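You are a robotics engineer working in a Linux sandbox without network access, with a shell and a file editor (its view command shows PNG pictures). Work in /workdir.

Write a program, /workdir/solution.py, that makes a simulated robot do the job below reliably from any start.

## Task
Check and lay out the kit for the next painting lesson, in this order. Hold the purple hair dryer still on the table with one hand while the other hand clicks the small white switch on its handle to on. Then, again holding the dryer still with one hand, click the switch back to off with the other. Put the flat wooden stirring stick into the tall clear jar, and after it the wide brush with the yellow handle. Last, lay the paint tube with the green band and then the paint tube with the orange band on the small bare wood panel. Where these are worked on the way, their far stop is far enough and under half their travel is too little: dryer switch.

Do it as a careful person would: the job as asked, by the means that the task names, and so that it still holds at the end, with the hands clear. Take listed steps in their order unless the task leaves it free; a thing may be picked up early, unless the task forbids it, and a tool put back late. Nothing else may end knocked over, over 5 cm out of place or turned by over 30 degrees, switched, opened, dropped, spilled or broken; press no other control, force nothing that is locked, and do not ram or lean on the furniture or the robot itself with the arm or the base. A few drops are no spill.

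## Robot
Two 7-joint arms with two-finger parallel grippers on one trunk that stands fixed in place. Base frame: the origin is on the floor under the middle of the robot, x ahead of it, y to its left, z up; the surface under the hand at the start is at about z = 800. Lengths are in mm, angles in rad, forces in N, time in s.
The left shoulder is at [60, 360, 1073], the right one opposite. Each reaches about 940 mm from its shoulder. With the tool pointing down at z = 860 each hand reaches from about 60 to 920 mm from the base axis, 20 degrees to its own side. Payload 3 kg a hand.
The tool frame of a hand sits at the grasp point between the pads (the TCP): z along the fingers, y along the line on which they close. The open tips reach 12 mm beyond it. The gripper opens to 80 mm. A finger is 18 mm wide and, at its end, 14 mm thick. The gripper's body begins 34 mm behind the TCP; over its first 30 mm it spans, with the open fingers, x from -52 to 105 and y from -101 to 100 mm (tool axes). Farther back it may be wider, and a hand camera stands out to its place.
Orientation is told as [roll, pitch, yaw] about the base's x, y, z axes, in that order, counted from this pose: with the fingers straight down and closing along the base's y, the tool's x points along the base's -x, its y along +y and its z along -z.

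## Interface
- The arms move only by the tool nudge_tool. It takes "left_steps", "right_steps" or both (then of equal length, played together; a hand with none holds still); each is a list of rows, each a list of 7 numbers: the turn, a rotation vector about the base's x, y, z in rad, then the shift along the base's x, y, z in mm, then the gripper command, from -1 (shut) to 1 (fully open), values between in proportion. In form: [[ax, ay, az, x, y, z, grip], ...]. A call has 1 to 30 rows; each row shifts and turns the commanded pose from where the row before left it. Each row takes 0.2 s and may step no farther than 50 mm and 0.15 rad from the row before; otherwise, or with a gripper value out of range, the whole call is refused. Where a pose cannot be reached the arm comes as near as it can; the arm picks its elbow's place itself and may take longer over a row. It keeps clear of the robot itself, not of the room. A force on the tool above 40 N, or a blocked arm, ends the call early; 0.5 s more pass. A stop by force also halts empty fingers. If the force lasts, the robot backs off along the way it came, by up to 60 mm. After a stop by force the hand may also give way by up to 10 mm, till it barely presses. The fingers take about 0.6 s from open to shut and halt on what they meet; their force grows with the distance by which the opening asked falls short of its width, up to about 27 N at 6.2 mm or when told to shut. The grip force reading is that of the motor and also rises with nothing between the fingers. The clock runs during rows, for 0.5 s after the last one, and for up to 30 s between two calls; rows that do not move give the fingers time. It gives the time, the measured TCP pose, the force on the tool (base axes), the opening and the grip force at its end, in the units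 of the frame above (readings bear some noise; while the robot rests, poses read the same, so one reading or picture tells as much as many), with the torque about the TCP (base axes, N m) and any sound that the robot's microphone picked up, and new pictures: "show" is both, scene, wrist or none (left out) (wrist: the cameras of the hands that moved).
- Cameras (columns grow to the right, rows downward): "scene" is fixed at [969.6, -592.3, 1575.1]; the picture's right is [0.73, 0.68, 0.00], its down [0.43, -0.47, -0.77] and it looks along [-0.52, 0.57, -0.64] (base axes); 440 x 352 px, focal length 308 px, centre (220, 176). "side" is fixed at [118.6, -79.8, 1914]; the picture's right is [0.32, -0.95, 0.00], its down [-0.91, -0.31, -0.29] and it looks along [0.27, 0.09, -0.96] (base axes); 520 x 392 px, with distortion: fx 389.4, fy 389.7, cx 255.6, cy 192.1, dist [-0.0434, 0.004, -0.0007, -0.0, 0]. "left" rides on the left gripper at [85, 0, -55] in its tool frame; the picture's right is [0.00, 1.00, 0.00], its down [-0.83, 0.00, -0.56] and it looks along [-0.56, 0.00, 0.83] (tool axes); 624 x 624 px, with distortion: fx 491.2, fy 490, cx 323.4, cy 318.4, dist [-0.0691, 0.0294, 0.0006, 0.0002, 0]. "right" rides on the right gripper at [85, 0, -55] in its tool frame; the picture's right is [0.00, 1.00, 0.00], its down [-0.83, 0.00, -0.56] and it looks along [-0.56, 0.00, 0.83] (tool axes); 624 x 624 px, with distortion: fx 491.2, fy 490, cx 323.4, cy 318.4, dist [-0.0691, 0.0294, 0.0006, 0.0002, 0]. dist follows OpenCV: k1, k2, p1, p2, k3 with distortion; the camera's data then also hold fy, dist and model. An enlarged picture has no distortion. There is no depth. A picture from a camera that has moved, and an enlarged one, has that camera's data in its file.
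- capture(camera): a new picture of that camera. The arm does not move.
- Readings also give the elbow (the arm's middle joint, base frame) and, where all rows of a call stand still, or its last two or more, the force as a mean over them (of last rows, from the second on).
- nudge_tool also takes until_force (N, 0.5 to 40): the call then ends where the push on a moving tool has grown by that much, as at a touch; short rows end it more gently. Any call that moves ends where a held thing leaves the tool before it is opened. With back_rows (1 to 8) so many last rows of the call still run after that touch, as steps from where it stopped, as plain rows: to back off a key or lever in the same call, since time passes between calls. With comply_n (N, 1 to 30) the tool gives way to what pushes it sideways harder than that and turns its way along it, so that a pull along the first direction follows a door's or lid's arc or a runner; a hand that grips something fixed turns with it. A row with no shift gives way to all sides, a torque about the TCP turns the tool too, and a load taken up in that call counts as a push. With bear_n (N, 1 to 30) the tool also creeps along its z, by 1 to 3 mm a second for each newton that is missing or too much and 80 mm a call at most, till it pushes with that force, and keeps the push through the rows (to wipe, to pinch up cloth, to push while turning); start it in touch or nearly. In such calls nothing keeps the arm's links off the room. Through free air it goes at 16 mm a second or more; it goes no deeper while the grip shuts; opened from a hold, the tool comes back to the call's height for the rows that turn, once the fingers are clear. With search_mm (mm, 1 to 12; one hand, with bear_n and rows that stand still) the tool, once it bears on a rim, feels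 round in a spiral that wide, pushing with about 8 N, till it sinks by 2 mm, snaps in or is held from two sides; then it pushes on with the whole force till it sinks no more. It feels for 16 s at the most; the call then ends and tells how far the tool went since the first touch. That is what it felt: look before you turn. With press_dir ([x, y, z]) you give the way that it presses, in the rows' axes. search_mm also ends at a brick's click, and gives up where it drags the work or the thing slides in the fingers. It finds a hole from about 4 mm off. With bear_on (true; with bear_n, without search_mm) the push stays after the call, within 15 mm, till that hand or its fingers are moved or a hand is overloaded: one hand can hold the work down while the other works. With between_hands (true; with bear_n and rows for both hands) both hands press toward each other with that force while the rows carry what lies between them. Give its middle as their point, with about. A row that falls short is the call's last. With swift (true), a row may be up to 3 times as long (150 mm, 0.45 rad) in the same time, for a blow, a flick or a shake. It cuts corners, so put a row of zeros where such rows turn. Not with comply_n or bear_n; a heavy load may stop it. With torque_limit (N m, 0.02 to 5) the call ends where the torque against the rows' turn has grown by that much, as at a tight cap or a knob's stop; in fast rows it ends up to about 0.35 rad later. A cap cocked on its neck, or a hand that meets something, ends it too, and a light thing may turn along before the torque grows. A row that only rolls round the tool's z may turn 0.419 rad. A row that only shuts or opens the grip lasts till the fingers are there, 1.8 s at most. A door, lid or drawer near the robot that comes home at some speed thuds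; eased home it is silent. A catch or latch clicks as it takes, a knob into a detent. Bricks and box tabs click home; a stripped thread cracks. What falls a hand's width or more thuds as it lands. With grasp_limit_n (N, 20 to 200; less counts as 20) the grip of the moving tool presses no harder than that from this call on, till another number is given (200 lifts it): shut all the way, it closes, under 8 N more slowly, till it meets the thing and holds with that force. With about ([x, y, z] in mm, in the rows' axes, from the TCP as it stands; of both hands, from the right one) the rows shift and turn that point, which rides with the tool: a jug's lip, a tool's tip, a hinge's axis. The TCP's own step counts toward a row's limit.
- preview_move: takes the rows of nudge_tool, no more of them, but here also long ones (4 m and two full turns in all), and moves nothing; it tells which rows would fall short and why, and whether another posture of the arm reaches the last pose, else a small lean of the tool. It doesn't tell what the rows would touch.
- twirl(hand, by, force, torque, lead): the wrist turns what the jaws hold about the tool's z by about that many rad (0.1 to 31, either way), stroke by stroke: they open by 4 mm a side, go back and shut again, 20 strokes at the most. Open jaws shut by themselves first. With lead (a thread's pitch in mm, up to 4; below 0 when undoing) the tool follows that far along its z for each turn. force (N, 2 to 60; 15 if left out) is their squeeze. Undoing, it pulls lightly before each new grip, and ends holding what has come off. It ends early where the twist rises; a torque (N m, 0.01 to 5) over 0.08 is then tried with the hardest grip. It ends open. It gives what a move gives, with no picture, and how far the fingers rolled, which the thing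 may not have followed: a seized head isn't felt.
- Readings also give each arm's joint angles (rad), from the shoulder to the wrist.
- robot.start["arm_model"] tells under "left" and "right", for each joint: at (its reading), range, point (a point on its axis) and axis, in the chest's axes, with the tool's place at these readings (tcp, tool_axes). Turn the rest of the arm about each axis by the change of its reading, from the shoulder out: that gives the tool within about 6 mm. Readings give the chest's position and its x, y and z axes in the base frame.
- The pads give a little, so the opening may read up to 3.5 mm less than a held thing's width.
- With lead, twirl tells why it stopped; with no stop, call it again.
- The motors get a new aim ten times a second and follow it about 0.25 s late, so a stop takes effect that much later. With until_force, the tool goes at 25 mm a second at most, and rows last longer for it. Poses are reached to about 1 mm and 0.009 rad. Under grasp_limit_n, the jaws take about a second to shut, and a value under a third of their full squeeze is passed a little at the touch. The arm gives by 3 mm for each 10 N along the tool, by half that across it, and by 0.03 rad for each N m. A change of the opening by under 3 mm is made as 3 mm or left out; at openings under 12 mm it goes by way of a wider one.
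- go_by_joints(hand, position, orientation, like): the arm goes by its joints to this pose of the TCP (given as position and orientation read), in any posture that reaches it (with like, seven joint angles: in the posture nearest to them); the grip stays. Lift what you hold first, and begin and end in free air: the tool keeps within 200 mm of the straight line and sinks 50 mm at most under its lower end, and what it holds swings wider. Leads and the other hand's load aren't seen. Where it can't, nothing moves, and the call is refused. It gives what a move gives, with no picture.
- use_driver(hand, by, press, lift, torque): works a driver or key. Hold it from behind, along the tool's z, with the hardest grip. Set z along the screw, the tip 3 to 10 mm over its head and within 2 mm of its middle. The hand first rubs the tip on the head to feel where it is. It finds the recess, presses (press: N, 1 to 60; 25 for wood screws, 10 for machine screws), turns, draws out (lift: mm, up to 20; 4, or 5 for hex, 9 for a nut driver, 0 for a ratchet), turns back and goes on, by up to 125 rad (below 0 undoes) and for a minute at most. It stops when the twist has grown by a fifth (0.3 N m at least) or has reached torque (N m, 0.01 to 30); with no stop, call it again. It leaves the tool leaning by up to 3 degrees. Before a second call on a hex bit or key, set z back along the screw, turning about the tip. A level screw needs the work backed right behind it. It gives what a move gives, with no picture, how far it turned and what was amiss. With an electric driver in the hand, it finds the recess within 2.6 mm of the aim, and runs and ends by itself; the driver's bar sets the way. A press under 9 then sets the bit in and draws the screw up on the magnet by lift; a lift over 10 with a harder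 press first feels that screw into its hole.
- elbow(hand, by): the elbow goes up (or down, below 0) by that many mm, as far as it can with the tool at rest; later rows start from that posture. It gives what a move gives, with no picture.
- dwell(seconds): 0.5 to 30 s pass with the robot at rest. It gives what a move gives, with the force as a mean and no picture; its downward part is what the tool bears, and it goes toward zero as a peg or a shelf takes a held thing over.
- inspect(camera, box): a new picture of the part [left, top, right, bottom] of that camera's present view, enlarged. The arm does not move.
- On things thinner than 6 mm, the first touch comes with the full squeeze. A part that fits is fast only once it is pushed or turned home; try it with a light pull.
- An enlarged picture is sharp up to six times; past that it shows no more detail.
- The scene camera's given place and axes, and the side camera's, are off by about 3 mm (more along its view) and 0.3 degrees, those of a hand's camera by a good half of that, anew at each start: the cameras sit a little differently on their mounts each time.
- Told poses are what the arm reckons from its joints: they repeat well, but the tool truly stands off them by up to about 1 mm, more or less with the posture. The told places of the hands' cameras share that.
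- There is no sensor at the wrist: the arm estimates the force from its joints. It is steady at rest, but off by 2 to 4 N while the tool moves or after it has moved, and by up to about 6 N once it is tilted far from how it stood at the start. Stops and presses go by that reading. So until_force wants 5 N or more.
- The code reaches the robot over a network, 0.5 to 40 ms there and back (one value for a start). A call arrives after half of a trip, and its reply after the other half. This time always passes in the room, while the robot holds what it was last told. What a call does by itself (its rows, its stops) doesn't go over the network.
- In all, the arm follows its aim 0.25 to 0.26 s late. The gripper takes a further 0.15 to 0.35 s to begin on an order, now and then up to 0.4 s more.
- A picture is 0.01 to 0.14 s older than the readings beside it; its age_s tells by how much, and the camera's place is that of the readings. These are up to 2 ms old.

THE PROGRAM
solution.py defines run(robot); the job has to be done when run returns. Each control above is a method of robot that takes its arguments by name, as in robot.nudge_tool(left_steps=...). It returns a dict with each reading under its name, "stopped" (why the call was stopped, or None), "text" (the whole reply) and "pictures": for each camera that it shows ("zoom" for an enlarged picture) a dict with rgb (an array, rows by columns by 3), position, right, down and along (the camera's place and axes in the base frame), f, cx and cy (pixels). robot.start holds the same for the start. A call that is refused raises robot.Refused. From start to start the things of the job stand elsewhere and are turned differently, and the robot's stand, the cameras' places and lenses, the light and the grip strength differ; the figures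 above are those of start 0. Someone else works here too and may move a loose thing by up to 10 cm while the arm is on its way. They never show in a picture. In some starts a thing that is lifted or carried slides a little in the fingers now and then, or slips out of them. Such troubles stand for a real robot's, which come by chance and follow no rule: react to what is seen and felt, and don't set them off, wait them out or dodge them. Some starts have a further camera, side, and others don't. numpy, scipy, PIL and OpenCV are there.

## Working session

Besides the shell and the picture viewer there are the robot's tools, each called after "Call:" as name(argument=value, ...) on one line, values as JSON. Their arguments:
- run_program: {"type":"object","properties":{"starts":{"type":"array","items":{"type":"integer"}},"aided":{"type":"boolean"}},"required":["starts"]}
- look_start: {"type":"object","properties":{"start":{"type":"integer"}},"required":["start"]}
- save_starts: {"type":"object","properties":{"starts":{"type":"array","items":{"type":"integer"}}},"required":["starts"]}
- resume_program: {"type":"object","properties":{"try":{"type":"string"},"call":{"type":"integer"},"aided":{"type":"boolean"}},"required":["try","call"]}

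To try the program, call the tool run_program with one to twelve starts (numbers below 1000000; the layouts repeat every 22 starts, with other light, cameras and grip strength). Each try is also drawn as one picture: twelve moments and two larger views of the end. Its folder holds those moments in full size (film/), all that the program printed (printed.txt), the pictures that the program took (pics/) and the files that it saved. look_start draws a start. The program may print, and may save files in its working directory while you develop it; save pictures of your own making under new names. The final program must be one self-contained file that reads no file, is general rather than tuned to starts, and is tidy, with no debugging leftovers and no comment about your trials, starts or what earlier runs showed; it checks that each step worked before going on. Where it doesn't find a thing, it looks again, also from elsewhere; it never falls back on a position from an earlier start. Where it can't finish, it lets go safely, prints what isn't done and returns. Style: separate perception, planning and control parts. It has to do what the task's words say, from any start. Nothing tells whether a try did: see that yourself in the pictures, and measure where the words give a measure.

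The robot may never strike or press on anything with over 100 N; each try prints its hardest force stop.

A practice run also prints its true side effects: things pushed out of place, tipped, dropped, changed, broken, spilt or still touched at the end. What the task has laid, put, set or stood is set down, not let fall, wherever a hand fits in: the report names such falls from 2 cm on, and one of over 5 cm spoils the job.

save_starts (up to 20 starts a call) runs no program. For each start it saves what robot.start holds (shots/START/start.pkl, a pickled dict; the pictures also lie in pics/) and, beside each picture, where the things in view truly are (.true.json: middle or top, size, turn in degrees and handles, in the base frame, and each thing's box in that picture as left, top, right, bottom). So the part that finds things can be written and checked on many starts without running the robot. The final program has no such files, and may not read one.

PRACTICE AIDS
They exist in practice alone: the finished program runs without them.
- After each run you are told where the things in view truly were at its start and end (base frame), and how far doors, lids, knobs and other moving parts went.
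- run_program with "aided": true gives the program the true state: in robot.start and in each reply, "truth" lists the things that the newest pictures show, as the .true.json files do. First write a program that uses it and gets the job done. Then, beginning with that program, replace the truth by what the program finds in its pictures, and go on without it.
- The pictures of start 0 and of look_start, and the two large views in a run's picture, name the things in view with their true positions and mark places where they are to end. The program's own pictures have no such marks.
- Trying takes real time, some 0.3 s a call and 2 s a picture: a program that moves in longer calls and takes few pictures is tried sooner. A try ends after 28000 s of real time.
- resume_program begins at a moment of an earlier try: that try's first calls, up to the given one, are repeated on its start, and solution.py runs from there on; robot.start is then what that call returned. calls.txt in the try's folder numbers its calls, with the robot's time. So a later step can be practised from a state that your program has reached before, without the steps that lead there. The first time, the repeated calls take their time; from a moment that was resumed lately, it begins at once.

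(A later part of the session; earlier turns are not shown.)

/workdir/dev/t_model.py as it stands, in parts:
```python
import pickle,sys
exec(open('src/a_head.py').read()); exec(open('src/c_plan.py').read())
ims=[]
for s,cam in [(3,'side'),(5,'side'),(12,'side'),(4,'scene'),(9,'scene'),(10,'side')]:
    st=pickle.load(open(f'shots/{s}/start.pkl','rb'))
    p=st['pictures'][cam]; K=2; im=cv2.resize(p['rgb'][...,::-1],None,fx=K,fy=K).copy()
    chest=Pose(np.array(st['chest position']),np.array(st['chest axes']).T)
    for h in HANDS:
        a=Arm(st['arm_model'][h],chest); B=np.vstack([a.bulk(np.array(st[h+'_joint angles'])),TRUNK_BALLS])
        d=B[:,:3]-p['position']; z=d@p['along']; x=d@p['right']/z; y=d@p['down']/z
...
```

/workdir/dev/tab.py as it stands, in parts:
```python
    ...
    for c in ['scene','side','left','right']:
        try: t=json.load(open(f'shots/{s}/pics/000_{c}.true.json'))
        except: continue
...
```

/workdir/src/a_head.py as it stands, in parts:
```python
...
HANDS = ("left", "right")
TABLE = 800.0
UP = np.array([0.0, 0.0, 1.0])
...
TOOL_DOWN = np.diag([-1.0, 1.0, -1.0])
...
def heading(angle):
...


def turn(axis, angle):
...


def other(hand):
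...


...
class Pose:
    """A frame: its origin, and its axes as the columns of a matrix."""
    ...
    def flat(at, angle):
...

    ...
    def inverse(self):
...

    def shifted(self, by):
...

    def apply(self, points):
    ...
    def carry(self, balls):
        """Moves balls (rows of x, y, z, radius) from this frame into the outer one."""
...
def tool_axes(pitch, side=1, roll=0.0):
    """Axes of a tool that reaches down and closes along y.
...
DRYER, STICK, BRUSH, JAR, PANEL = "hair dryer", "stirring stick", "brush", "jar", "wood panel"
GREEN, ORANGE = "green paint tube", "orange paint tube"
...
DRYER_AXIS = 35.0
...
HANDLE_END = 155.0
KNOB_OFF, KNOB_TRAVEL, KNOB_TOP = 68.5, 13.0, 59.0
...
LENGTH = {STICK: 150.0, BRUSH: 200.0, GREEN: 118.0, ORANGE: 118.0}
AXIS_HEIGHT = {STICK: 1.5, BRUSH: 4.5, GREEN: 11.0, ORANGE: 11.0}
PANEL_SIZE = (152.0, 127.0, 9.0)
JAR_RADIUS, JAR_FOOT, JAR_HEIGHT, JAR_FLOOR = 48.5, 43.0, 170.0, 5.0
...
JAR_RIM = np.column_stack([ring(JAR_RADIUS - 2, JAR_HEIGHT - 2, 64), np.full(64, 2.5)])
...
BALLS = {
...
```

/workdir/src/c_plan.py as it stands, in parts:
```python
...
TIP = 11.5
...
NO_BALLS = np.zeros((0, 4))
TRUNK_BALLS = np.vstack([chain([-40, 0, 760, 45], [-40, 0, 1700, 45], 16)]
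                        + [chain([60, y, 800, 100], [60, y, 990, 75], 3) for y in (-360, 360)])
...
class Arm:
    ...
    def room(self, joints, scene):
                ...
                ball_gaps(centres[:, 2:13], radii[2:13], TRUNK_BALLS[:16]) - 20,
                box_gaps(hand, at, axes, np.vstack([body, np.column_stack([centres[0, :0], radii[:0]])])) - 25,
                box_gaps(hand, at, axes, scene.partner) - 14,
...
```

View /workdir/dev/m.png

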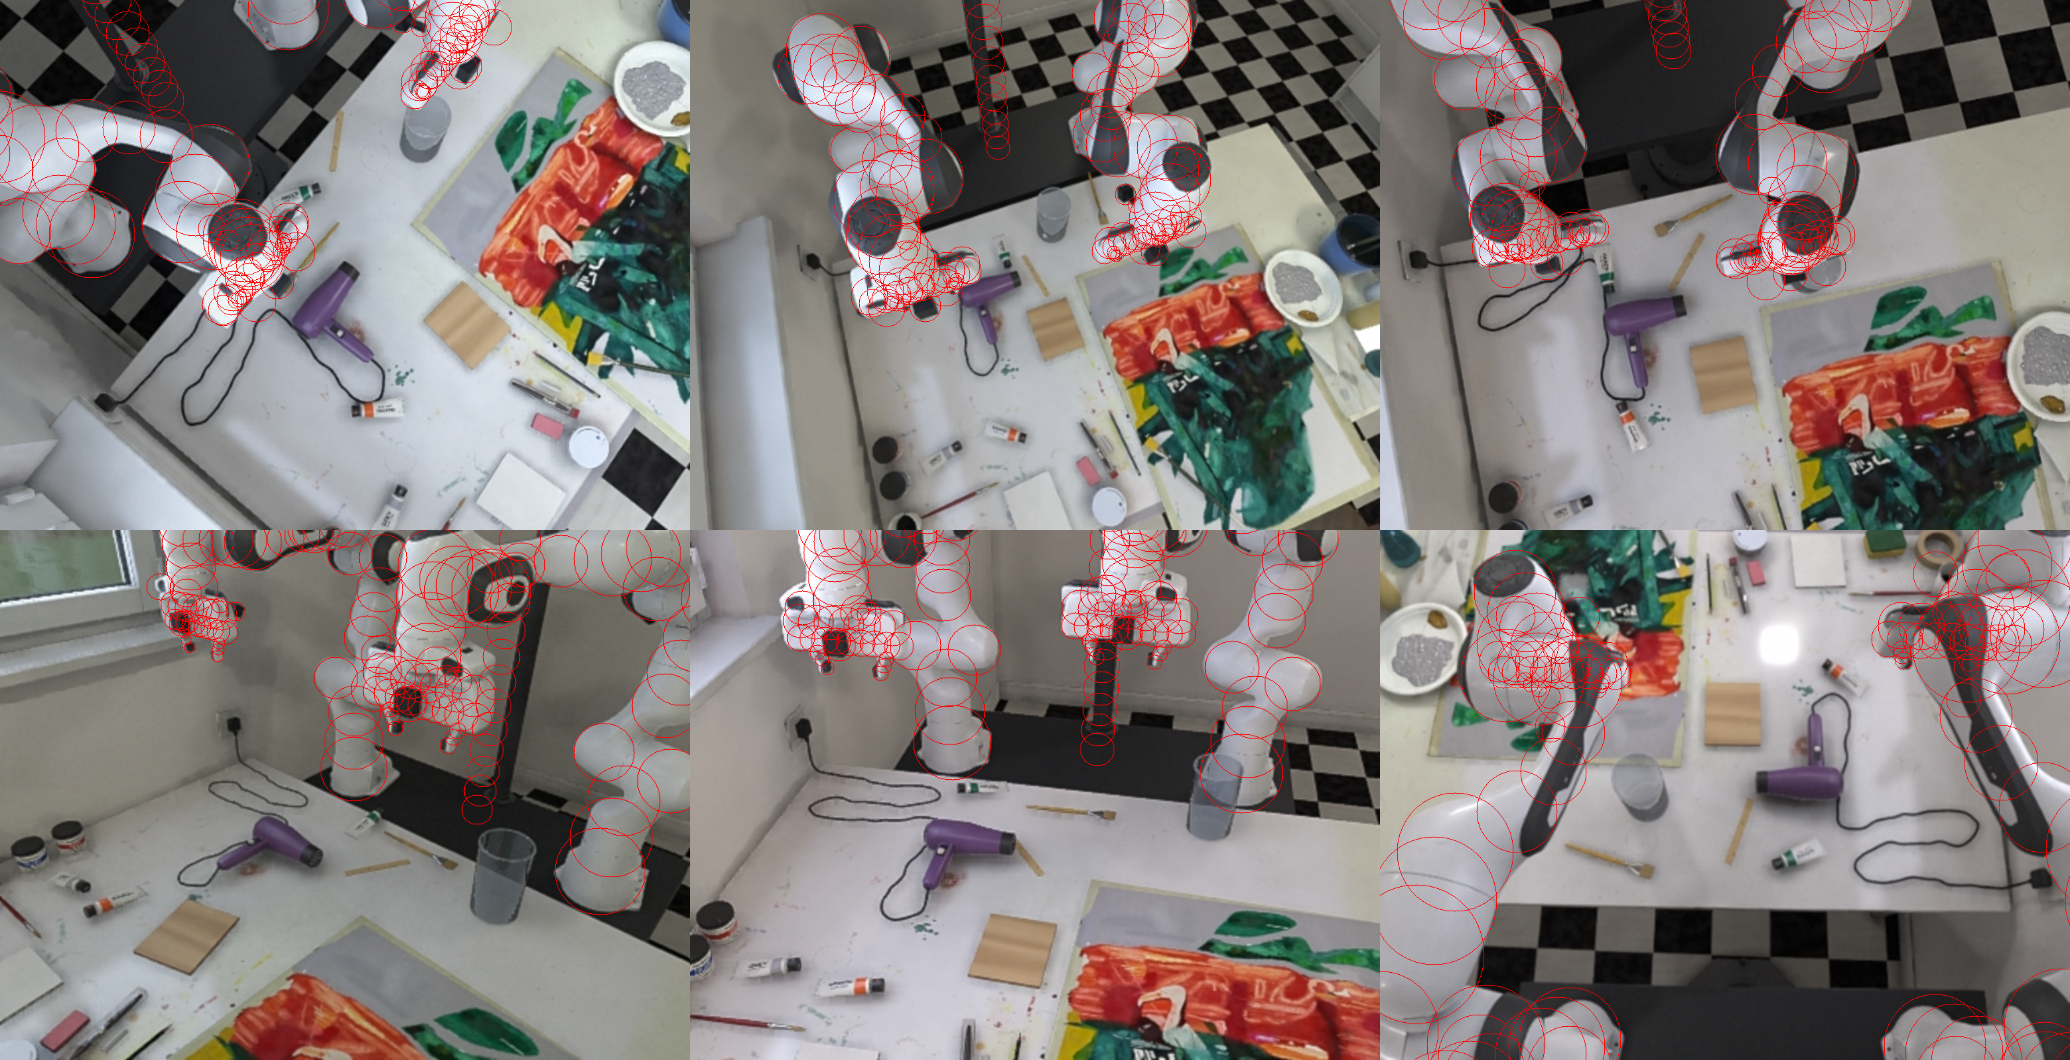

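```bash
cd /workdir; sed -i 's/chain(\[-40, 0, 760, 45\], \[-40, 0, 1700, 45\], 16)/chain([-105, 0, 760, 45], [-105, 0, 1700, 45], 16)/; s/box_gaps(hand, at, axes, np.vstack(\[body, np.column_stack(\[centres\[0, :0\], radii\[:0\]\])\])) - 25/box_gaps(hand, at, axes, body) - 25/' src/c_plan.py
cat > src/d_task.py <<'E'


# ======================================================================================
# Planning: where the hands go
# ======================================================================================

SWIVELS = (0.0, -0.7, 0.7)
OPENING = {STICK: 34.0, BRUSH: 30.0, GREEN: 52.0, ORANGE: 52.0}
LET_GO = {STICK: 25.0, BRUSH: 24.0, GREEN: 45.0, ORANGE: 45.0}
KNOB_OPENING = 26.0
HOVER = 130.0


@dataclass
class Station:
    """A piece of work: the tool's poses from the working one outward, and the arm's posture at each."""
    hand: str
    poses: list
    joints: np.ndarray
    cost: float
    grip: Pose = None


def stack(poses):
    return np.array([pose.at for pose in poses]), np.array([pose.axes for pose in poses])


def raised(pose, *heights):
    return [pose] + [pose.shifted(UP * height) for height in heights]


def camera_pose(target, distance, yaw, lean):
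    """The tool pose from which the hand's camera looks at the target, leaning toward yaw."""
    axes = turn(UP, yaw) @ tool_axes(lean - CAMERA_PITCH, -1)
    along = np.sin(lean) * heading(yaw) - np.cos(lean) * UP
    return Pose(np.asarray(target) - distance * along - axes @ CAMERA_AT, axes)


def grips(name, reseat=False):
    """Ways to take a thing from the table: tool poses in the thing's frame, each with a cost."""
    def grip(along, pitch, side, roll=0.0, height=0.0, lift=0.0):
        axes = tool_axes(pitch, side, roll)
        return Pose(np.array([along, 0, max(height, tip_drop(axes, OPENING[name]) + lift)]), axes)

    if name in (GREEN, ORANGE):
        return [(grip(along, pitch, side, roll, 13.5, 1.5), abs(along - 20) / 25 + 2 * pitch ** 2 + 25 * roll ** 2)
                for along in (20, 32, 8) for pitch in (0, -0.25, 0.25, -0.5, 0.5, -0.7, 0.7) for side in (1, -1)
                for roll in (0, -0.1, 0.1, -0.2, 0.2)]
    if reseat:
        return [(grip(along, pitch, side), abs(along) / 60 + pitch ** 2) for along in (0, -25, 25, -50, 50, -65)
                for pitch in (0, -0.35, 0.35) for side in (1, -1)]
    if name == STICK:
        ends = [Pose.flat([0, 0, 0], angle) for angle in (0, np.pi)]
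        return [(end @ grip(inset - 75, pitch, 1), 0.0) for end in ends for inset in (13, 24)
                for pitch in (0.85, 0.72, 0.58, 0.42)]
    return [(grip(inset - 100, pitch, side), abs(inset - 30) / 30) for inset in (30, 20, 42)
            for pitch, side in ((0.7, 1), (0.5, 1), (0.3, 1), (0.1, 1), (0.25, -1))]


class Planner:
    """Chooses postures and paths, given where the things are and how the arms stand."""

    def __init__(self, arms, world):
        self.arms, self.world = arms, world

    def scene(self, partner, target=None, without=(), **hand):
        """The obstacles for one arm; partner is the other arm's bulk, target the thing to be touched."""
        balls = {name: self.world.balls(name) for name in self.world.places if name not in without}
        target = balls.pop(target, NO_BALLS)
        tall = balls.pop(JAR, NO_BALLS)
        return Scene(np.vstack([NO_BALLS, *balls.values()]), tall, partner, target, **hand)

    def stations(self, hand, paths, scene, costs=0.0):
        """Of the paths (lists of tool poses), those that the arm can follow, the best first."""
        if not paths:
            return []
        arm, count = self.arms[hand], len(paths)
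        index = np.tile(np.arange(count), len(SWIVELS))
        cost = np.broadcast_to(np.asarray(costs, float), count)[index]
        trail = []
        for step in range(len(paths[0])):
            at, axes = stack([path[step] for path in paths])
            if trail:
                joints, found = arm.solve(trail[-1], at[index], axes[index], 5)
            else:
                joints, found = arm.reach(at[index], axes[index], np.repeat(SWIVELS, count))
            cost = cost + np.where(found, arm.strain(joints), np.inf) / len(paths[0])
            keep = np.isfinite(cost)
            room = arm.room(joints[keep], scene) if keep.any() else np.zeros(0)
            cost[keep] += np.where(room > 0, 0.002 * np.maximum(0, 20 - room) ** 2, np.inf)
            keep = np.isfinite(cost)
            if not keep.any():
                return []
            index, cost, trail = index[keep], cost[keep], [joints[keep] for joints in trail + [joints]]
        trail = np.stack(trail, 1)
        return [Station(hand, paths[index[k]], trail[k], float(cost[k])) for k in np.argsort(cost)]

    def route(self, hand, start, goal, scene):
        """Postures that lead from start to goal through free air, straight in the joints between them."""
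        arm = self.arms[hand]
        ends = np.array([start, goal])
        slack = np.minimum(arm.room(ends, scene), 12.0) - 2
        at, axes, _, _ = arm.forward(ends)
        floor = min(at[:, 2].min() - 15, TABLE + 130)

        def free(postures):
            legs = [np.linspace(a, b, int(np.abs(b - a).max() / 0.04) + 2) for a, b in zip(postures, postures[1:])]
            path = np.vstack(legs)
            from_ends = np.abs(path[:, None] - ends).max(2)
            needed = np.minimum((slack + 60 * from_ends).min(1), 20.0)
            return arm.forward(path)[0][:, 2].min() > floor and (arm.room(path, scene) > needed).all()

        if free(ends):
            return [goal]
        rng = np.random.default_rng(0)
        middle = ends.mean(0)
        lifted = [arm.solve(ends, at + UP * height, axes, 8)[0] for height in (80, 160, 260)]
        detours = [[pair[0]] for pair in lifted] + [[pair[1]] for pair in lifted] + [list(pair) for pair in lifted]
        for spread in np.linspace(0.1, 0.9, 60):
            via = np.clip(middle + spread * rng.normal(size=7) - [0, spread / 2, 0, 0, 0, 0, 0], arm.low + 0.25, arm.high - 0.25)
            detours += [[via], [lifted[1][0], via, lifted[1][1]]]
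        detours.sort(key=lambda vias: np.linalg.norm(np.diff([start, *vias, goal], axis=0)[:, :6], axis=1).sum())
        for vias in detours:
            if np.isfinite(arm.strain(np.array(vias))).all() and free([start, *vias, goal]):
                return [*vias, goal]
        return None

    def legs(self, hand, start, goal):
        """Splits a straight move in the joints until the tool's path stays near the chord of each piece."""
        at = self.arms[hand].forward(np.linspace(start, goal, 15))[0]
        stray = np.linalg.norm(at - np.linspace(at[0], at[-1], 15), axis=1).max()
        if stray < 130 and at[:, 2].min() > min(at[0, 2], at[-1, 2]) - 25:
            return [goal]
        middle = (start + goal) / 2
        return self.legs(hand, start, middle) + self.legs(hand, middle, goal)

    def rest(self, hand):
        """A posture out of the other arm's way."""
        arm = self.arms[hand]
        at = arm.points[0] + [270, 10 * -arm.inward, 230]
        return arm.reach(at[None], TOOL_DOWN[None], 0.0)[0][0]

    def resting_bulk(self, hand):
        return self.arms[hand].bulk(self.rest(hand))

    def views(self, hand, now, target, scene, distances=(300, 360), leans=(0.0, 0.25, 0.5)):
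        """Stations from which the hand's camera sees the target."""
        choices = list(itertools.product(distances, leans, np.linspace(-np.pi, np.pi, 12, endpoint=False)))
        stations = self.stations(hand, [[camera_pose(target, far, yaw, lean)] for far, lean, yaw in choices], scene,
                                 [3 * lean ** 2 + (far - distances[0]) / 200 for far, lean, _ in choices])
        return sorted(stations, key=lambda station: station.cost + 0.25 * np.linalg.norm(station.joints[0] - now))

    # ---- the dryer ----

    def holds(self, hand):
        """Stations that grip the dryer's barrel near the nozzle, or else the end of its handle."""
        paths, costs = [], []
        sites = [([0, along, DRYER_AXIS], -np.pi / 2, abs(along - 104) / 25) for along in (104, 94, 116)]
        sites.append(([HANDLE_END - 18, 0, DRYER_AXIS], np.pi, 1.5))
        for (at, yaw, cost), pitch, side, roll in itertools.product(
                sites, (0.15, 0.3, 0.45, 0.6, 0.75), (1, -1), (0, -0.2, 0.2, -0.4, 0.4)):
            axes = tool_axes(pitch, side, roll)
            pose = self.world.places[DRYER] @ Pose.flat(at, yaw) @ Pose(np.zeros(3), axes)
            if pose.at[2] - tip_drop(axes, 72) > TABLE + 4:
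                back = pose.shifted(-45 * pose.axes[:, 2])
                paths.append([pose, back, back.shifted(UP * 90)])
                costs.append(cost + pitch ** 2 + 3 * roll ** 2)
        return self.stations(hand, paths, self.scene(self.resting_bulk(other(hand)), DRYER, opening=72.0), costs)

    @staticmethod
    def pinch(knob, pitch, side):
        """The tool pose that takes the switch's knob by its sides; knob is the frame on its top."""
        axes = tool_axes(pitch, side)
        return knob @ Pose(np.array([-(TIP - 3) * np.sin(pitch), 0, tip_drop(axes, 0) - 6.0]), axes)

    def clicks(self, hand, partner):
        """Stations that pinch the switch at either end of its travel."""
        knob = self.world.places[DRYER] @ Pose.flat([KNOB_OFF, 0, KNOB_TOP], 0)
        paths, costs = [], []
        for pitch, side in itertools.product((0, -0.15, 0.15, -0.3, 0.3, -0.45), (1, -1)):
            off = self.pinch(knob, pitch, side)
            paths.append([off.shifted(-(KNOB_TRAVEL + 3) * knob.axes[:, 0]), *raised(off, 45, 100)])
            costs.append(8 * pitch ** 2)
        return self.stations(hand, paths, self.scene(partner, DRYER, opening=KNOB_OPENING), costs)

    def hold_and_click(self):
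        """Pairs of stations, one to hold the dryer and one to work its switch, the best first."""
        pairs = []
        for holder in HANDS:
            holds = self.holds(holder)
            if not holds:
                continue
            postures = np.array([hold.joints[0] for hold in holds])
            for click in self.clicks(other(holder), NO_BALLS)[:14]:
                bulk = np.vstack([self.arms[click.hand].bulk(joints, KNOB_OPENING) for joints in click.joints])
                room = self.arms[holder].room(postures, Scene(NO_BALLS, NO_BALLS, bulk, opening=55.0))
                costs = [hold.cost + click.cost + 0.004 * max(0, 25 - gap) ** 2 if gap > 0 else np.inf
                         for hold, gap in zip(holds, room)]
                if np.isfinite(min(costs)):
                    pairs.append((min(costs), holds[int(np.argmin(costs))], click))
        return [pair[1:] for pair in sorted(pairs, key=lambda pair: pair[0])]

    # ---- picking up and putting down ----

    def picks(self, hand, name, reseat=False):
        """Stations that take the thing from the table, the best one for each grip."""
        place, options = self.world.places[name], grips(name, reseat)
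        paths = [raised(place @ grip, 30, HOVER) for grip, _ in options]
        scene = self.scene(self.resting_bulk(other(hand)), name, opening=OPENING[name])
        best = {}
        for station in self.stations(hand, paths, scene, [cost for _, cost in options]):
            best.setdefault(id(station.poses), replace(station, grip=place.inverse() @ station.poses[0]))
        return list(best.values())

    def into_jar(self, hand, name, grip):
        """Stations that stand the held thing in the jar, leaning away from the hand, as deep as the hand allows."""
        jar, foot = self.world.places[JAR].at, Pose.flat([LENGTH[name] / 2, 0, AXIS_HEIGHT[name]], 0)
        if grip.at[0] > 0:
            foot = Pose.flat([0, 0, 0], np.pi) @ foot
        held = foot.inverse() @ grip
        boxes = np.vstack([HAND_BOXES, finger_boxes(LET_GO[name])])
        heights = np.arange(JAR_FLOOR, 60, 1.5)
        inside = self.world.inside(JAR)
        paths, costs = [], []
        for lean, forward, aside in itertools.product((0.25, 0.12), (-20, -8, 4), (0, -14, 14) if len(inside) else (0,)):
            axes = turn([0, 1, 0], lean) @ np.array([[0, 0, -1.0], [0, -1, 0], [-1, 0, 0]])
            pose = Pose(np.array([forward, aside, 0.0]), axes) @ held
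            gaps = box_gaps(boxes, pose.at + heights[:, None] * UP, np.tile(pose.axes, (len(heights), 1, 1)), JAR_RIM)
            clear = np.minimum.accumulate(gaps[::-1])[::-1] > 5
            if not clear.any():
                continue
            height = heights[clear.argmax()]
            fall = height - JAR_FLOOR
            shaft = np.array([forward, aside, height]) - np.linspace(0, JAR_HEIGHT - height, 12)[:, None] * axes[:, 0]
            wall = JAR_FOOT - 3 + (JAR_RADIUS - JAR_FOOT) * shaft[:, 2] / JAR_HEIGHT - np.hypot(shaft[:, 0], shaft[:, 1])
            if fall > 36 or wall.min() < 14:
                continue
            mouth = pose.shifted([-forward, -aside, JAR_HEIGHT + 25])
            for yaw in np.linspace(-np.pi, np.pi, 16, endpoint=False):
                frame = Pose.flat(jar, yaw)
                path = [frame @ pose.shifted(UP * height), frame @ mouth]
                path.insert(1, Pose((path[0].at + path[1].at) / 2, path[0].axes))
                crowding = ball_gaps(frame.apply(shaft[:8])[None], np.full(8, 8.0), inside)[0]
                paths.append(path)
                costs.append((fall / 12) ** 2 + 0.02 * max(0, 22 - wall.min()) ** 2 + 0.01 * max(0, 10 - crowding) ** 2)
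        scene = self.scene(self.resting_bulk(other(hand)), without=(name, JAR, STICK), opening=LET_GO[name])
        stations = self.stations(hand, paths, scene, costs)
        if not stations:
            return []
        _, _, centres, radii = self.arms[hand].links(np.array([station.joints[0] for station in stations]))
        gaps = ball_gaps(centres, radii, self.world.balls(JAR))
        return [station for station, gap in zip(stations, gaps) if gap > 15]

    def onto_panel(self, hand, name, grip, slots):
        """Stations that lay the held tube at one of the slots: places in the panel's frame, each with a cost."""
        panel = self.world.places[PANEL]
        paths = [raised(panel @ slot @ grip, 30, 100) for slot, _ in slots]
        scene = self.scene(self.resting_bulk(other(hand)), without=(name, PANEL), opening=LET_GO[name])
        return self.stations(hand, paths, scene, [cost for _, cost in slots])

    def slots(self, name):
        """Places for a tube that lie within the panel and leave room for the other tube."""
        panel, top = self.world.places[PANEL], PANEL_SIZE[2]
        fellow = ORANGE if name == GREEN else GREEN
        if not self.world.lies_on_panel(fellow):
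            return ([(Pose.flat([0, y, top], yaw), 0.0) for y in (-31, 31) for yaw in (0, np.pi)]
                    + [(Pose.flat([x, 0, top], yaw), 1.5) for x in (-38, 38) for yaw in (-np.pi / 2, np.pi / 2)])
        taken, options = panel.inverse().carry(self.world.balls(fellow)), []
        for x, y, yaw in itertools.product(np.arange(-45, 46, 7.5), np.arange(-37.5, 38, 7.5), np.radians(np.arange(0, 360, 15))):
            slot = Pose.flat([x, y, top], yaw)
            balls = slot.carry(TUBE_BALLS)
            edge = (np.array(PANEL_SIZE[:2]) / 2 - np.abs(balls[:, :2]) - balls[:, 3:]).min()
            if edge > -12:
                gap = ball_gaps(balls[None, :, :3], balls[:, 3], taken)[0]
                if gap > 5:
                    options.append((slot, 0.012 * max(0, 12 - edge) ** 2 + 0.006 * max(0, 24 - gap) ** 2))
        return sorted(options, key=lambda option: option[1])[:40]

    def puts(self, hand, name, grip):
        """Stations that put the held thing where the job wants it."""
        if name in (STICK, BRUSH):
            return self.into_jar(hand, name, grip)
        return self.onto_panel(hand, name, grip, self.slots(name))

    def transfers(self, name):
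        """Stations that take the thing so that it can be put in its place afterwards, the best first."""
        picks = sorted((pick for hand in HANDS for pick in self.picks(hand, name)), key=lambda pick: pick.cost)
        plans = []
        for pick in picks:
            if plans and pick.cost > min(plan.cost for plan in plans) - 0.3:
                break
            puts = self.puts(pick.hand, name, pick.grip)
            if puts:
                plans.append(replace(pick, cost=pick.cost + puts[0].cost))
        return sorted(plans, key=lambda plan: plan.cost)
E
cat > src/b0_world.py <<'E'


class World:
    """What is known of where the things are."""

    def __init__(self):
        self.places = {}
        self.in_jar = {}

    def balls(self, name):
        return self.places[name].carry(BALLS[name])

    def inside(self, name):
        return np.vstack([NO_BALLS, *self.in_jar.values()])

    def lies_on_panel(self, name):
        if name not in self.places or PANEL not in self.places:
            return False
        at = (self.places[PANEL].inverse() @ self.places[name]).at
        return bool((np.abs(at[:2]) < np.array(PANEL_SIZE[:2]) / 2).all())
E
cat > dev/truthlib.py <<'E'
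NAMES={'hair dryer':DRYER,'stirring stick':STICK,'clear water jar':JAR,'yellow gesso brush':BRUSH,'green paint tube':GREEN,'orange paint tube':ORANGE,'bare wood panel':PANEL}
def truth_place(t):
    n=NAMES[t['name']]; yaw=np.radians(t['yaw']); c=np.array([t['centre'][0],t['centre'][1],TABLE])
    if n==DRYER: return Pose.flat(c,yaw-np.pi/2)@Pose.flat([-59.5,-38,0],0)
    if n==PANEL: return Pose.flat(c,yaw-np.pi/2)
    return Pose.flat(c,yaw)
E
cat > dev/t_plan.py <<'E'
import pickle,sys,json,time
for f in ['src/a_head.py','src/b0_world.py','src/c_plan.py','src/d_task.py','dev/truthlib.py']: exec(open(f).read())
np.set_printoptions(precision=2,suppress=True,linewidth=200)
def gd(g): return 'x%.0f p%.2f r%.2f s%+d'%(g.at[0],np.arcsin(g.axes[0,2]),np.arcsin(g.axes[1,2]),np.sign(g.axes[0,0]))
for s in map(int,sys.argv[1:]):
    st=pickle.load(open(f'shots/{s}/start.pkl','rb'))
    chest=Pose(np.array(st['chest position']),np.array(st['chest axes']).T)
    arms={h:Arm(st['arm_model'][h],chest) for h in HANDS}
    w=World()
    for c in ['scene','side','left','right']:
        for t in json.load(open(f'shots/{s}/pics/000_{c}.true.json'))['things']:
            if t['name'] in NAMES: w.places[NAMES[t['name']]]=truth_place(t)
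    P=Planner(arms,w); t0=time.time()
    pairs=P.hold_and_click()
    if pairs:
        h,c=pairs[0]; g=w.places[DRYER].inverse()@h.poses[0]; k=w.places[DRYER].inverse()@c.poses[1]
        print(s,'hold',h.hand,'%.1f'%h.cost,g.at,g.axes[:,2],'cam',g.axes[:,0].round(1),'click %.1f'%c.cost,gd(k),'t%.1f'%(time.time()-t0))
    else: print(s,'NO PAIR')
    for n in (STICK,BRUSH,GREEN,ORANGE):
        t0=time.time(); pl=P.transfers(n)
        if not pl: print('   NO',n,[len(P.picks(h,n)) for h in HANDS]); continue
        p=pl[0]; put=P.puts(p.hand,n,p.grip)[0]; o=put.poses[0]@p.grip.inverse()
        ends=o.apply([[LENGTH[n]/2,0,0],[-LENGTH[n]/2,0,0]])
        print('  ',n[:6],p.hand,'cost %.1f put %.1f'%(p.cost,put.cost),gd(p.grip),'low %.0f'%ends[:,2].min(),p.joints[0],put.joints[0],'t%.1f'%(time.time()-t0))
        if n in (GREEN,ORANGE): w.places[n]=o
        else: del w.places[n]
E
export OMP_NUM_THREADS=1; (python3 dev/t_plan.py 0 1 2 3 4 5 6 7 8 9 10 > dev/o1.txt 2>&1 &  python3 dev/t_plan.py 11 12 13 14 15 16 17 18 19 20 21 > dev/o2.txt 2>&1; wait); cat dev/o1.txt dev/o2.txt | cut -c1-170
```

```text
0 hold left 1.5 [  0. 116.  35.] [ 0.15 -0.68 -0.72] cam [-0.1 -0.7  0.7] click 0.0 x68 p0.00 r0.00 s+1 t0.7
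   stirri left cost 4.5 put 4.5 x-62 p0.72 r-0.00 s+1 low 830 [ 0.56  0.86 -0.    1.43 -0.02  1.57 -0.03] [ 0.14  0.08  0.01  2.24  0.1   1.55 -3.03] t0.7
   brush left cost 0.1 put 0.1 x-70 p0.30 r0.00 s+1 low 807 [ 1.36  0.55 -0.17  2.05 -0.42  0.53 -1.39] [ 0.13  0.25  0.01  2.07  0.12  1.84 -3.03] t0.2
   green  left cost 0.0 put 0.0 x20 p0.00 r0.00 s-1 low 809 [1.13 0.72 0.   1.71 0.   0.71 1.26] [0.52 0.99 0.   1.18 0.   0.97 0.52] t0.4
   orange right cost 0.1 put 0.1 x20 p0.00 r0.00 s+1 low 809 [ 0.25  0.86  0.    1.45  0.    0.83 -0.12] [0.42 0.72 0.   1.67 0.   0.75 0.42] t0.5
1 hold left 1.5 [  0. 116.  35.] [ 0.15 -0.68 -0.72] cam [-0.1 -0.7  0.7] click 0.1 x68 p0.00 r0.00 s+1 t0.7
   stirri left cost 4.9 put 4.5 x62 p-0.72 r0.00 s-1 low 830 [ 1.04  0.52 -0.05  2.06 -0.26  1.24 -0.25] [ 0.22 -0.06  0.02  2.41  0.16  1.5  -2.97] t0.8
   NO brush [0, 0]
   green  left cost 0.0 put 0.0 x20 p0.00 r0.00 s-1 low 809 [ 1.13  0.52  0.    2.08 -0.    0.54  0.71] [ 0.57  0.85  0.    1.43 -0.    0.86  0.57] t0.5
   orange right cost 0.1 put 0.1 x20 p0.00 r0.00 s+1 low 809 [ 0.28  0.86 -0.    1.45  0.    0.83  0.98] [ 0.6   0.75 -0.    1.62  0.    0.77  0.6 ] t0.7
2 hold right 1.2 [  0. 116.  35.] [ 0.16 -0.56 -0.81] cam [-0.1 -0.8  0.6] click 0.1 x68 p0.00 r0.00 s-1 t0.7
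   NO stirring stick [0, 0]
   NO brush [0, 0]
   green  left cost 1.0 put 0.0 x20 p0.00 r0.20 s-1 low 809 [ 1.08  0.54 -0.11  2.05 -0.26  0.48 -0.23] [ 0.54  0.98 -0.05  1.16 -0.15  1.1   0.59] t0.4
   orange right cost 0.1 put 0.1 x20 p0.00 r0.00 s-1 low 809 [ 0.19  0.82 -0.    1.51  0.    0.8  -2.17] [ 0.62  0.99 -0.    1.19  0.    0.97 -2.52] t0.7
3 hold left 1.4 [  0. 116.  35.] [ 0.15 -0.68 -0.72] cam [-0.1 -0.7  0.7] click 0.0 x68 p0.00 r0.00 s+1 t0.6
   stirri left cost 6.3 put 5.6 x62 p-0.58 r0.00 s-1 low 833 [ 0.74  0.39 -0.04  2.27 -0.19  1.05 -0.19] [ 0.11  0.41  0.01  1.79  0.09  1.81 -3.04] t0.6
   brush right cost 0.2 put 0.2 x-70 p0.30 r-0.00 s+1 low 807 [ 0.8   0.52 -0.07  2.04 -0.25  0.81 -0.61] [ 0.58  0.8   0.35  1.38  1.01  0.82 -1.85] t0.2
   green  left cost 0.5 put 0.3 x20 p-0.25 r0.00 s+1 low 809 [ 0.63  0.3   0.17  2.48  0.57  0.37 -1.91] [ 0.4   1.25 -0.03  0.77 -0.06  0.88  0.31] t0.5
   orange right cost 1.0 put 0.6 x20 p-0.25 r-0.10 s+1 low 809 [ 0.01  0.87  0.1   1.46  0.24  0.69 -0.84] [ 0.44  1.2  -0.02  0.86 -0.04  0.82  0.6 ] t0.5
4 hold left 1.0 [  0. 116.  35.] [ 0.   -0.56 -0.83] cam [ 0.  -0.8  0.6] click 0.3 x70 p-0.15 r0.00 s-1 t0.7
   stirri right cost 5.8 put 5.7 x-62 p0.58 r-0.00 s+1 low 833 [ 1.3   0.35 -0.22  2.39 -0.9   0.66 -0.71] [ 0.81  0.59  0.18  1.59  0.78  1.3  -2.13] t0.3
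   brush left cost 0.1 put 0.1 x-70 p0.30 r0.00 s+1 low 807 [ 1.17  0.35 -0.04  2.33 -0.17  0.75 -0.3 ] [ 0.39  0.03  0.01  2.38  0.    1.76 -3.14] t0.3
   green  left cost 0.7 put 0.3 x20 p-0.25 r0.10 s-1 low 809 [ 1.4   0.39 -0.22  2.37 -0.51  0.24 -1.43] [ 0.65  1.24 -0.06  0.78 -0.12  0.91 -2.11] t0.7
   orange right cost 0.2 put 0.1 x20 p0.00 r0.00 s-1 low 809 [ 0.05  1.15 -0.    0.91  0.    1.08  0.08] [ 0.26  1.05 -0.    1.07  0.    1.02 -0.06] t0.6
5 NO PAIR
   stirri right cost 4.7 put 4.5 x-62 p0.72 r-0.00 s+1 low 830 [0.48 0.86 0.05 1.43 0.19 1.54 0.27] [ 0.91  0.42  0.01  1.75  0.09  1.7  -3.03] t0.7
   brush right cost 4.8 put 4.0 x-58 p0.10 r0.00 s+1 low 828 [ 0.89  0.68  0.43  1.88 -0.58  0.7  -1.31] [ 0.89  0.76  0.02  1.3   0.14  2.29 -3.  ] t0.2
   green  left cost 0.4 put 0.0 x20 p-0.00 r0.10 s-1 low 809 [ 1.    0.52 -0.02  2.04 -0.07  0.66  1.01] [ 0.66  0.99 -0.02  1.15 -0.07  1.06  0.68] t0.3
   orange right cost 0.5 put 0.3 x20 p0.25 r-0.00 s-1 low 809 [ 0.05  1.18  0.07  0.9   0.16  0.91 -0.98] [ 0.49  0.78  0.03  1.52  0.12  1.06 -2.7 ] t0.4
6 hold left 1.0 [  0. 116.  35.] [ 0.   -0.56 -0.83] cam [ 0.  -0.8  0.6] click 0.3 x70 p-0.15 r0.00 s-1 t0.7
   stirri left cost 4.5 put 4.5 x62 p-0.72 r0.00 s-1 low 830 [0.52 0.69 0.05 1.75 0.24 1.38 0.29] [ 0.55 -0.17  0.01  2.54  0.11  1.5  -3.03] t0.8
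   brush left cost 0.1 put 0.1 x-70 p0.30 r0.00 s+1 low 807 [ 1.17  0.35 -0.04  2.33 -0.17  0.75 -0.3 ] [ 0.53  0.02  0.01  2.39  0.13  1.75 -3.04] t0.3
   green  right cost 0.0 put 0.0 x20 p0.00 r0.00 s+1 low 809 [ 0.72  0.33 -0.    2.43  0.    0.38  0.75] [ 0.41  1.05 -0.    1.07  0.    1.02  0.79] t0.5
   orange right cost 0.1 put 0.1 x20 p0.00 r0.00 s-1 low 809 [ 0.13  0.75  0.    1.65 -0.    0.74 -0.55] [ 0.31  0.99 -0.    1.18  0.    0.97  0.7 ] t0.6
7 hold left 1.4 [  0. 116.  35.] [ 0.15 -0.68 -0.72] cam [-0.1 -0.7  0.7] click 0.1 x68 p0.00 r0.00 s+1 t0.7
   stirri right cost 4.6 put 4.6 x62 p-0.72 r0.00 s-1 low 830 [ 1.35  0.45 -0.19  2.24 -0.81  0.89 -0.61] [ 0.73  0.64  0.14  1.47  0.62  1.36 -2.13] t0.6
   brush left cost 0.3 put 0.0 x-70 p0.70 r-0.00 s+1 low 804 [ 1.    0.18 -0.08  2.66 -0.64  0.91 -0.29] [ 0.37  0.14  0.02  2.15  0.    1.61 -3.14] t0.2
   green  left cost 0.0 put 0.0 x20 p0.00 r0.00 s+1 low 809 [ 1.02  0.57  0.    1.99 -0.    0.59  0.94] [ 0.56  0.88 -0.    1.38 -0.    0.88  0.56] t0.5
   orange right cost 0.1 put 0.1 x20 p0.00 r0.00 s-1 low 809 [ 0.04  0.89 -0.    1.38  0.    0.87  1.02] [ 0.53  1.01 -0.    1.14  0.    0.99  0.53] t0.6
8 hold left 1.5 [  0. 116.  35.] [ 0.15 -0.68 -0.72] cam [-0.1 -0.7  0.7] click 0.0 x68 p0.00 r0.00 s-1 t0.7
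   stirri right cost 5.0 put 4.5 x-62 p0.72 r0.00 s+1 low 830 [ 1.03  0.53 -0.14  2.07 -0.59  1.07 -0.55] [ 1.09  0.69 -0.18  1.62 -0.23  0.12  0.43] t0.7
   brush left cost 0.1 put 0.1 x-70 p0.30 r-0.00 s+1 low 807 [ 1.1   0.5  -0.07  2.07 -0.25  0.8  -0.59] [ 0.09  0.47  0.01  1.72  0.09  1.96 -3.05] t0.3
   green  left cost 0.0 put 0.0 x20 p0.00 r0.00 s+1 low 809 [ 1.08  0.64  0.    1.86 -0.    0.65 -0.3 ] [0.62 0.99 0.   1.18 0.   0.97 0.62] t0.5
   orange right cost 1.6 put 0.7 x20 p0.50 r0.09 s+1 low 809 [ 0.39  1.26 -0.15  0.85 -0.27  0.64 -2.1 ] [ 0.51  0.79 -0.03  1.76 -0.02  0.09 -2.86] t1.0
9 hold left 1.0 [  0. 116.  35.] [ 0.   -0.56 -0.83] cam [ 0.  -0.8  0.6] click 0.3 x70 p-0.15 r0.00 s-1 t0.7
   stirri right cost 4.5 put 4.5 x-62 p0.72 r-0.00 s+1 low 830 [ 0.63  0.82 -0.01  1.49 -0.03  1.54 -0.05] [ 1.27  0.43 -0.07  2.09 -0.05 -0.1   0.09] t0.6
   brush left cost 0.1 put 0.1 x-70 p0.30 r0.00 s+1 low 807 [ 1.13  0.45 -0.04  2.16 -0.15  0.82 -0.33] [ 0.16 -0.08  0.01  2.51  0.15  1.72 -3.03] t0.2
   green  left cost 0.1 put 0.0 x20 p0.00 r0.00 s+1 low 809 [ 0.78  0.71  0.48  1.85 -0.48  0.7  -2.76] [ 0.52  0.96 -0.    1.24  0.    0.95  0.5 ] t0.3
   orange right cost 1.0 put 0.3 x20 p-0.00 r-0.10 s+1 low 809 [0.1  1.23 0.   0.77 0.01 1.04 1.49] [0.37 0.8  0.03 1.54 0.1  0.77 0.34] t0.4
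10 hold left 1.2 [  0. 116.  35.] [ 0.16 -0.56 -0.81] cam [-0.1 -0.8  0.6] click 0.0 x68 p0.00 r0.00 s-1 t0.6
   stirri right cost 4.7 put 4.5 x-62 p0.72 r0.00 s+1 low 830 [ 1.31  0.5  -0.35  2.21 -1.14  0.6  -0.78] [ 0.99  0.61 -0.14  1.77 -0.15  0.04  0.28] t0.5
   brush left cost 0.1 put 0.0 x-70 p0.70 r-0.00 s+1 low 804 [-0.39  0.27  0.13  2.51  0.73  0.9   0.41] [ 0.18  0.42  0.02  1.74  0.13  1.73 -2.97] t0.3
   green  right cost 0.0 put 0.0 x20 p0.00 r0.00 s-1 low 809 [ 0.67  0.28  0.    2.52  0.    0.34 -1.32] [ 0.51  1.03 -0.    1.11  0.    1.   -2.63] t0.5
   orange right cost 0.6 put 0.5 x20 p0.25 r-0.00 s-1 low 809 [ 0.14  1.12  0.07  1.02  0.15  0.84 -0.89] [ 0.6   1.22 -0.05  0.81 -0.11  0.91  0.65] t0.5
11 hold left 1.5 [  0. 116.  35.] [ 0.15 -0.68 -0.72] cam [-0.1 -0.7  0.7] click 0.0 x68 p0.00 r0.00 s+1 t0.8
   stirri left cost 4.6 put 4.5 x-62 p0.72 r0.00 s+1 low 830 [ 1.09  0.63 -0.04  1.85 -0.2   1.35 -0.22] [ 0.15 -0.08  0.01  2.44  0.11  1.51 -3.03] t0.8
   brush right cost 1.8 put 0.1 x-80 p0.70 r0.00 s+1 low 804 [ 0.98  0.51  0.19  2.14 -1.44  0.71 -0.79] [ 0.81  0.58  0.21  1.59  0.78  0.98 -1.82] t0.2
   green  left cost 0.0 put 0.0 x20 p0.00 r0.00 s-1 low 809 [ 1.06  0.6  -0.    1.94 -0.    0.61  0.28] [ 0.49  0.78 -0.    1.56  0.    0.8  -2.65] t0.4
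   orange right cost 0.1 put 0.1 x20 p0.00 r0.00 s+1 low 809 [ 0.15  0.83  0.    1.51 -0.    0.81 -1.29] [ 0.46  0.9   0.    1.35 -0.    0.9  -2.68] t0.5
12 hold left 1.4 [  0. 116.  35.] [ 0.15 -0.68 -0.72] cam [-0.1 -0.7  0.7] click 0.0 x68 p0.00 r0.00 s-1 t0.5
   stirri right cost 5.0 put 4.5 x62 p-0.72 r0.00 s-1 low 830 [ 1.12  0.43 -0.25  2.29 -0.99  0.76 -0.66] [ 0.87  0.56 -0.06  1.85 -0.06 -0.    0.11] t0.5
   brush right cost 0.2 put 0.2 x-70 p0.30 r-0.00 s+1 low 807 [ 1.04  0.4  -0.08  2.25 -0.29  0.72 -0.59] [ 0.48  0.9   0.23  1.13  0.84  1.4  -1.99] t0.2
   green  left cost 0.0 put 0.0 x20 p0.00 r0.00 s-1 low 809 [ 0.98  0.96 -0.    1.25  0.    0.93  1.  ] [ 0.51  1.03 -0.    1.11  0.    1.01 -2.63] t0.3
   orange right cost 0.1 put 0.1 x20 p0.00 r0.00 s+1 low 809 [ 0.11  0.93  0.    1.32  0.    0.9  -0.12] [ 0.38  1.   -0.    1.16  0.    0.98 -2.77] t0.5
13 hold left 1.1 [  0. 116.  35.] [ 0.   -0.56 -0.83] cam [ 0.  -0.8  0.6] click 0.3 x70 p-0.15 r0.00 s-1 t0.7
   stirri right cost 4.6 put 4.6 x-62 p0.72 r-0.00 s+1 low 830 [ 1.15  0.43 -0.15  2.26 -0.7   0.97 -0.52] [ 0.83  0.38  0.28  2.17  0.19 -0.13 -0.32] t0.4
   brush left cost 0.1 put 0.1 x-70 p0.30 r0.00 s+1 low 807 [ 1.17  0.35 -0.04  2.33 -0.17  0.75 -0.3 ] [ 0.37  0.15  0.03  2.21 -0.    1.8  -3.14] t0.2
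   green  left cost 0.0 put 0.0 x20 p0.00 r0.00 s+1 low 809 [ 1.18  0.51 -0.    2.1   0.    0.53 -3.06] [ 0.59  0.73 -0.    1.65  0.    0.76  0.59] t0.3
   orange right cost 0.1 put 0.1 x20 p0.00 r0.00 s-1 low 809 [ 0.15  0.87 -0.    1.42  0.    0.85  0.81] [0.43 0.7  0.   1.72 0.   0.73 0.43] t0.5
14 hold left 1.9 [ -0. 116.  35.] [ 0.   -0.56 -0.83] cam [ 0.  -0.8  0.6] click 0.3 x70 p-0.15 r-0.00 s-1 t0.6
   stirri left cost 4.5 put 4.5 x62 p-0.72 r0.00 s-1 low 830 [ 1.21  1.05 -0.05  1.09 -0.2   1.69 -0.32] [ 0.25  0.14  0.02  2.16  0.18  1.55 -2.94] t0.4
   NO brush [0, 0]
   green  left cost 0.0 put 0.0 x20 p0.00 r0.00 s-1 low 809 [ 1.25  0.49 -0.08  2.13  0.08  0.52  1.55] [ 0.45  0.91 -0.    1.33  0.    0.9  -2.64] t0.3
   orange right cost 0.2 put 0.2 x20 p0.00 r0.00 s+1 low 809 [ 0.31  1.   -0.    1.19  0.    0.96  1.02] [ 0.45  1.13 -0.    0.93  0.    1.09 -2.75] t0.6
15 hold left 1.5 [  0. 116.  35.] [ 0.15 -0.68 -0.72] cam [-0.1 -0.7  0.7] click 0.0 x68 p0.00 r0.00 s+1 t0.6
   stirri left cost 7.5 put 6.9 x-62 p0.42 r-0.00 s+1 low 836 [0.65 0.63 0.03 1.83 0.14 1.09 0.27] [ 0.18  0.46  0.02  1.72  0.16  1.85 -2.97] t0.3
   NO brush [0, 0]
   green  left cost 0.4 put 0.0 x20 p0.25 r-0.10 s+1 low 809 [ 0.99  0.54 -0.17  2.08 -0.36  0.41 -1.4 ] [ 0.44  0.92 -0.01  1.38 -0.01  0.57 -2.68] t0.4
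   orange right cost 1.4 put 0.1 x8 p0.00 r-0.10 s+1 low 809 [0.24 1.13 0.01 0.97 0.02 0.95 1.27] [0.41 0.94 0.03 1.27 0.09 0.89 0.38] t0.4
16 hold left 1.4 [  0. 116.  35.] [ 0.15 -0.68 -0.72] cam [-0.1 -0.7  0.7] click 0.1 x68 p0.00 r0.00 s-1 t0.6
   stirri left cost 4.6 put 4.5 x-62 p0.72 r0.00 s+1 low 830 [ 0.9   0.36 -0.12  2.37 -0.63  0.99 -0.42] [-0.15  0.05  0.02  2.28  0.18  1.52 -2.95] t0.5
   brush right cost 0.8 put 0.3 x-80 p0.10 r-0.00 s+1 low 807 [ 0.79  0.82  0.51  1.64 -0.52  0.92 -0.11] [ 0.62  0.9   0.5   1.33  1.37  0.77 -2.13] t0.3
   green  left cost 0.0 put 0.0 x20 p0.00 r0.00 s-1 low 809 [ 0.94  0.51 -0.    2.09  0.    0.54  0.43] [ 0.4   0.83 -0.    1.48  0.    0.84  0.4 ] t0.4
   orange right cost 0.6 put 0.3 x20 p0.00 r0.10 s-1 low 809 [ 0.3   0.88  0.    1.38  0.02  0.98 -1.4 ] [0.49 0.95 0.03 1.25 0.08 0.89 0.45] t0.5
17 hold left 2.1 [137.   0.  35.] [-0.56  0.   -0.83] cam [ 0.8 -0.  -0.6] click 0.8 x66 p0.30 r0.00 s-1 t0.6
   stirri right cost 4.7 put 4.5 x62 p-0.72 r0.00 s-1 low 830 [ 1.39  0.38 -0.27  2.38 -1.15  0.69 -0.63] [ 0.98  0.36  0.16  2.2   0.09 -0.15 -0.16] t0.6
   brush left cost 0.1 put 0.1 x-70 p0.30 r0.00 s+1 low 807 [ 1.14  0.43 -0.01  2.18 -0.04  0.83 -0.09] [ 0.39  0.07  0.01  2.32  0.    1.77 -3.14] t0.2
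   green  left cost 0.0 put 0.0 x20 p0.00 r0.00 s+1 low 809 [ 1.21  0.59  0.    1.95  0.    0.6  -1.31] [ 0.59  0.73 -0.    1.65  0.    0.76  0.59] t0.3
   orange right cost 0.4 put 0.3 x20 p0.25 r0.00 s-1 low 809 [ 0.    1.01  0.04  1.23  0.08  0.67 -0.43] [ 0.52  0.64 -0.09  1.9  -0.16  0.38  0.59] t0.5
18 hold left 1.3 [ -0. 116.  35.] [ 0.   -0.56 -0.83] cam [ 0.  -0.8  0.6] click 0.2 x70 p-0.15 r-0.00 s-1 t0.7
   stirri left cost 4.5 put 4.5 x-62 p0.72 r0.00 s+1 low 830 [0.03 0.77 0.02 1.59 0.09 1.49 0.12] [ 0.42  0.52  0.02  1.58  0.02  1.77 -3.1 ] t0.9
   brush right cost 0.4 put 0.2 x-70 p0.30 r-0.00 s+1 low 807 [ 1.01  1.17  0.44  0.92 -0.67  1.35 -0.72] [ 0.42  0.7   0.21  1.46  0.88  1.37 -2.12] t0.3
   green  right cost 0.1 put 0.0 x20 p0.25 r-0.00 s+1 low 809 [ 0.88  0.3  -0.03  2.42 -0.13  0.66 -0.26] [ 0.46  1.09 -0.04  1.06 -0.09  0.76 -2.67] t0.5
   orange right cost 1.4 put 1.0 x20 p0.25 r0.10 s-1 low 809 [ 0.26  1.15 -0.06  0.98 -0.11  0.79  0.95] [ 0.29  1.22  0.41  0.88 -0.52  0.85  0.67] t2.7
19 hold left 1.4 [  0. 116.  35.] [ 0.15 -0.68 -0.72] cam [-0.1 -0.7  0.7] click 0.0 x68 p0.00 r0.00 s-1 t0.7
   stirri right cost 4.6 put 4.5 x62 p-0.72 r0.00 s-1 low 830 [ 1.1   0.67 -0.17  1.84 -0.62  1.08 -0.71] [ 1.05  0.81 -0.14  1.42 -0.19  0.21  0.38] t0.5
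   brush left cost 0.1 put 0.1 x-70 p0.30 r0.00 s+1 low 807 [ 0.62  0.24 -0.09  2.53 -0.44  0.57 -0.63] [ 0.05  0.54  0.01  1.61  0.05  2.01 -3.09] t0.3
   green  left cost 0.0 put 0.0 x20 p0.00 r0.00 s+1 low 809 [0.95 0.57 0.   1.98 0.   0.59 0.06] [ 0.46  0.93 -0.    1.29  0.    0.92  0.46] t0.4
   orange right cost 0.4 put 0.3 x20 p0.25 r-0.00 s+1 low 809 [ 0.31  1.13 -0.05  1.02 -0.1   0.78 -2.59] [ 0.49  0.95 -0.05  1.33 -0.11  0.65 -2.6 ] t0.5
20 hold right 1.2 [  0. 116.  35.] [ 0.15 -0.68 -0.72] cam [-0.1 -0.7  0.7] click 0.0 x68 p0.00 r0.00 s-1 t0.6
   stirri right cost 4.6 put 4.6 x-62 p0.72 r0.00 s+1 low 830 [0.6  0.81 0.05 1.52 0.2  1.49 0.28] [ 1.45  0.38 -0.22  2.18 -0.14 -0.14  0.24] t1.1
   brush left cost 0.1 put 0.1 x-70 p0.30 r-0.00 s+1 low 807 [ 1.13  0.25 -0.04  2.5  -0.17  0.68 -0.26] [ 0.41 -0.16 -0.02  2.6  -0.01  1.72 -3.14] t0.2
   green  left cost 0.3 put 0.0 x20 p-0.00 r0.10 s-1 low 809 [ 1.29  0.5  -0.06  2.1  -0.14  0.53  0.  ] [ 0.66  0.99 -0.02  1.15 -0.07  1.06  0.68] t0.3
   orange right cost 0.1 put 0.1 x20 p0.00 r0.00 s+1 low 809 [ 0.14  0.63  0.    1.87 -0.    0.64 -1.05] [ 0.54  0.68 -0.    1.75 -0.    0.71  0.54] t0.5
21 hold left 1.5 [  0. 116.  35.] [ 0.15 -0.68 -0.72] cam [-0.1 -0.7  0.7] click 0.0 x68 p0.00 r0.00 s-1 t0.6
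   stirri right cost 6.5 put 6.5 x-62 p0.58 r-0.00 s+1 low 833 [ 1.21  0.58 -0.25  2.02 -0.75  0.68 -0.98] [ 0.67  1.12  0.7   1.1  -0.16  0.32 -0.65] t0.4
   brush left cost 0.1 put 0.1 x-70 p0.30 r0.00 s+1 low 807 [ 0.99  0.31 -0.07  2.4  -0.28  0.68 -0.48] [-0.25  0.3   0.02  2.    0.13  1.86 -3.02] t0.2
   green  left cost 1.0 put 0.0 x20 p0.00 r0.20 s-1 low 809 [ 1.03  0.62 -0.1   1.91 -0.23  0.53 -0.31] [ 0.44  1.06 -0.05  1.02 -0.15  1.15  0.49] t0.3
   orange right cost 0.1 put 0.1 x20 p0.00 r0.00 s-1 low 809 [0.12 0.77 0.   1.61 0.   0.76 0.29] [ 0.52  1.03 -0.    1.1   0.    1.01 -2.63] t0.5
```

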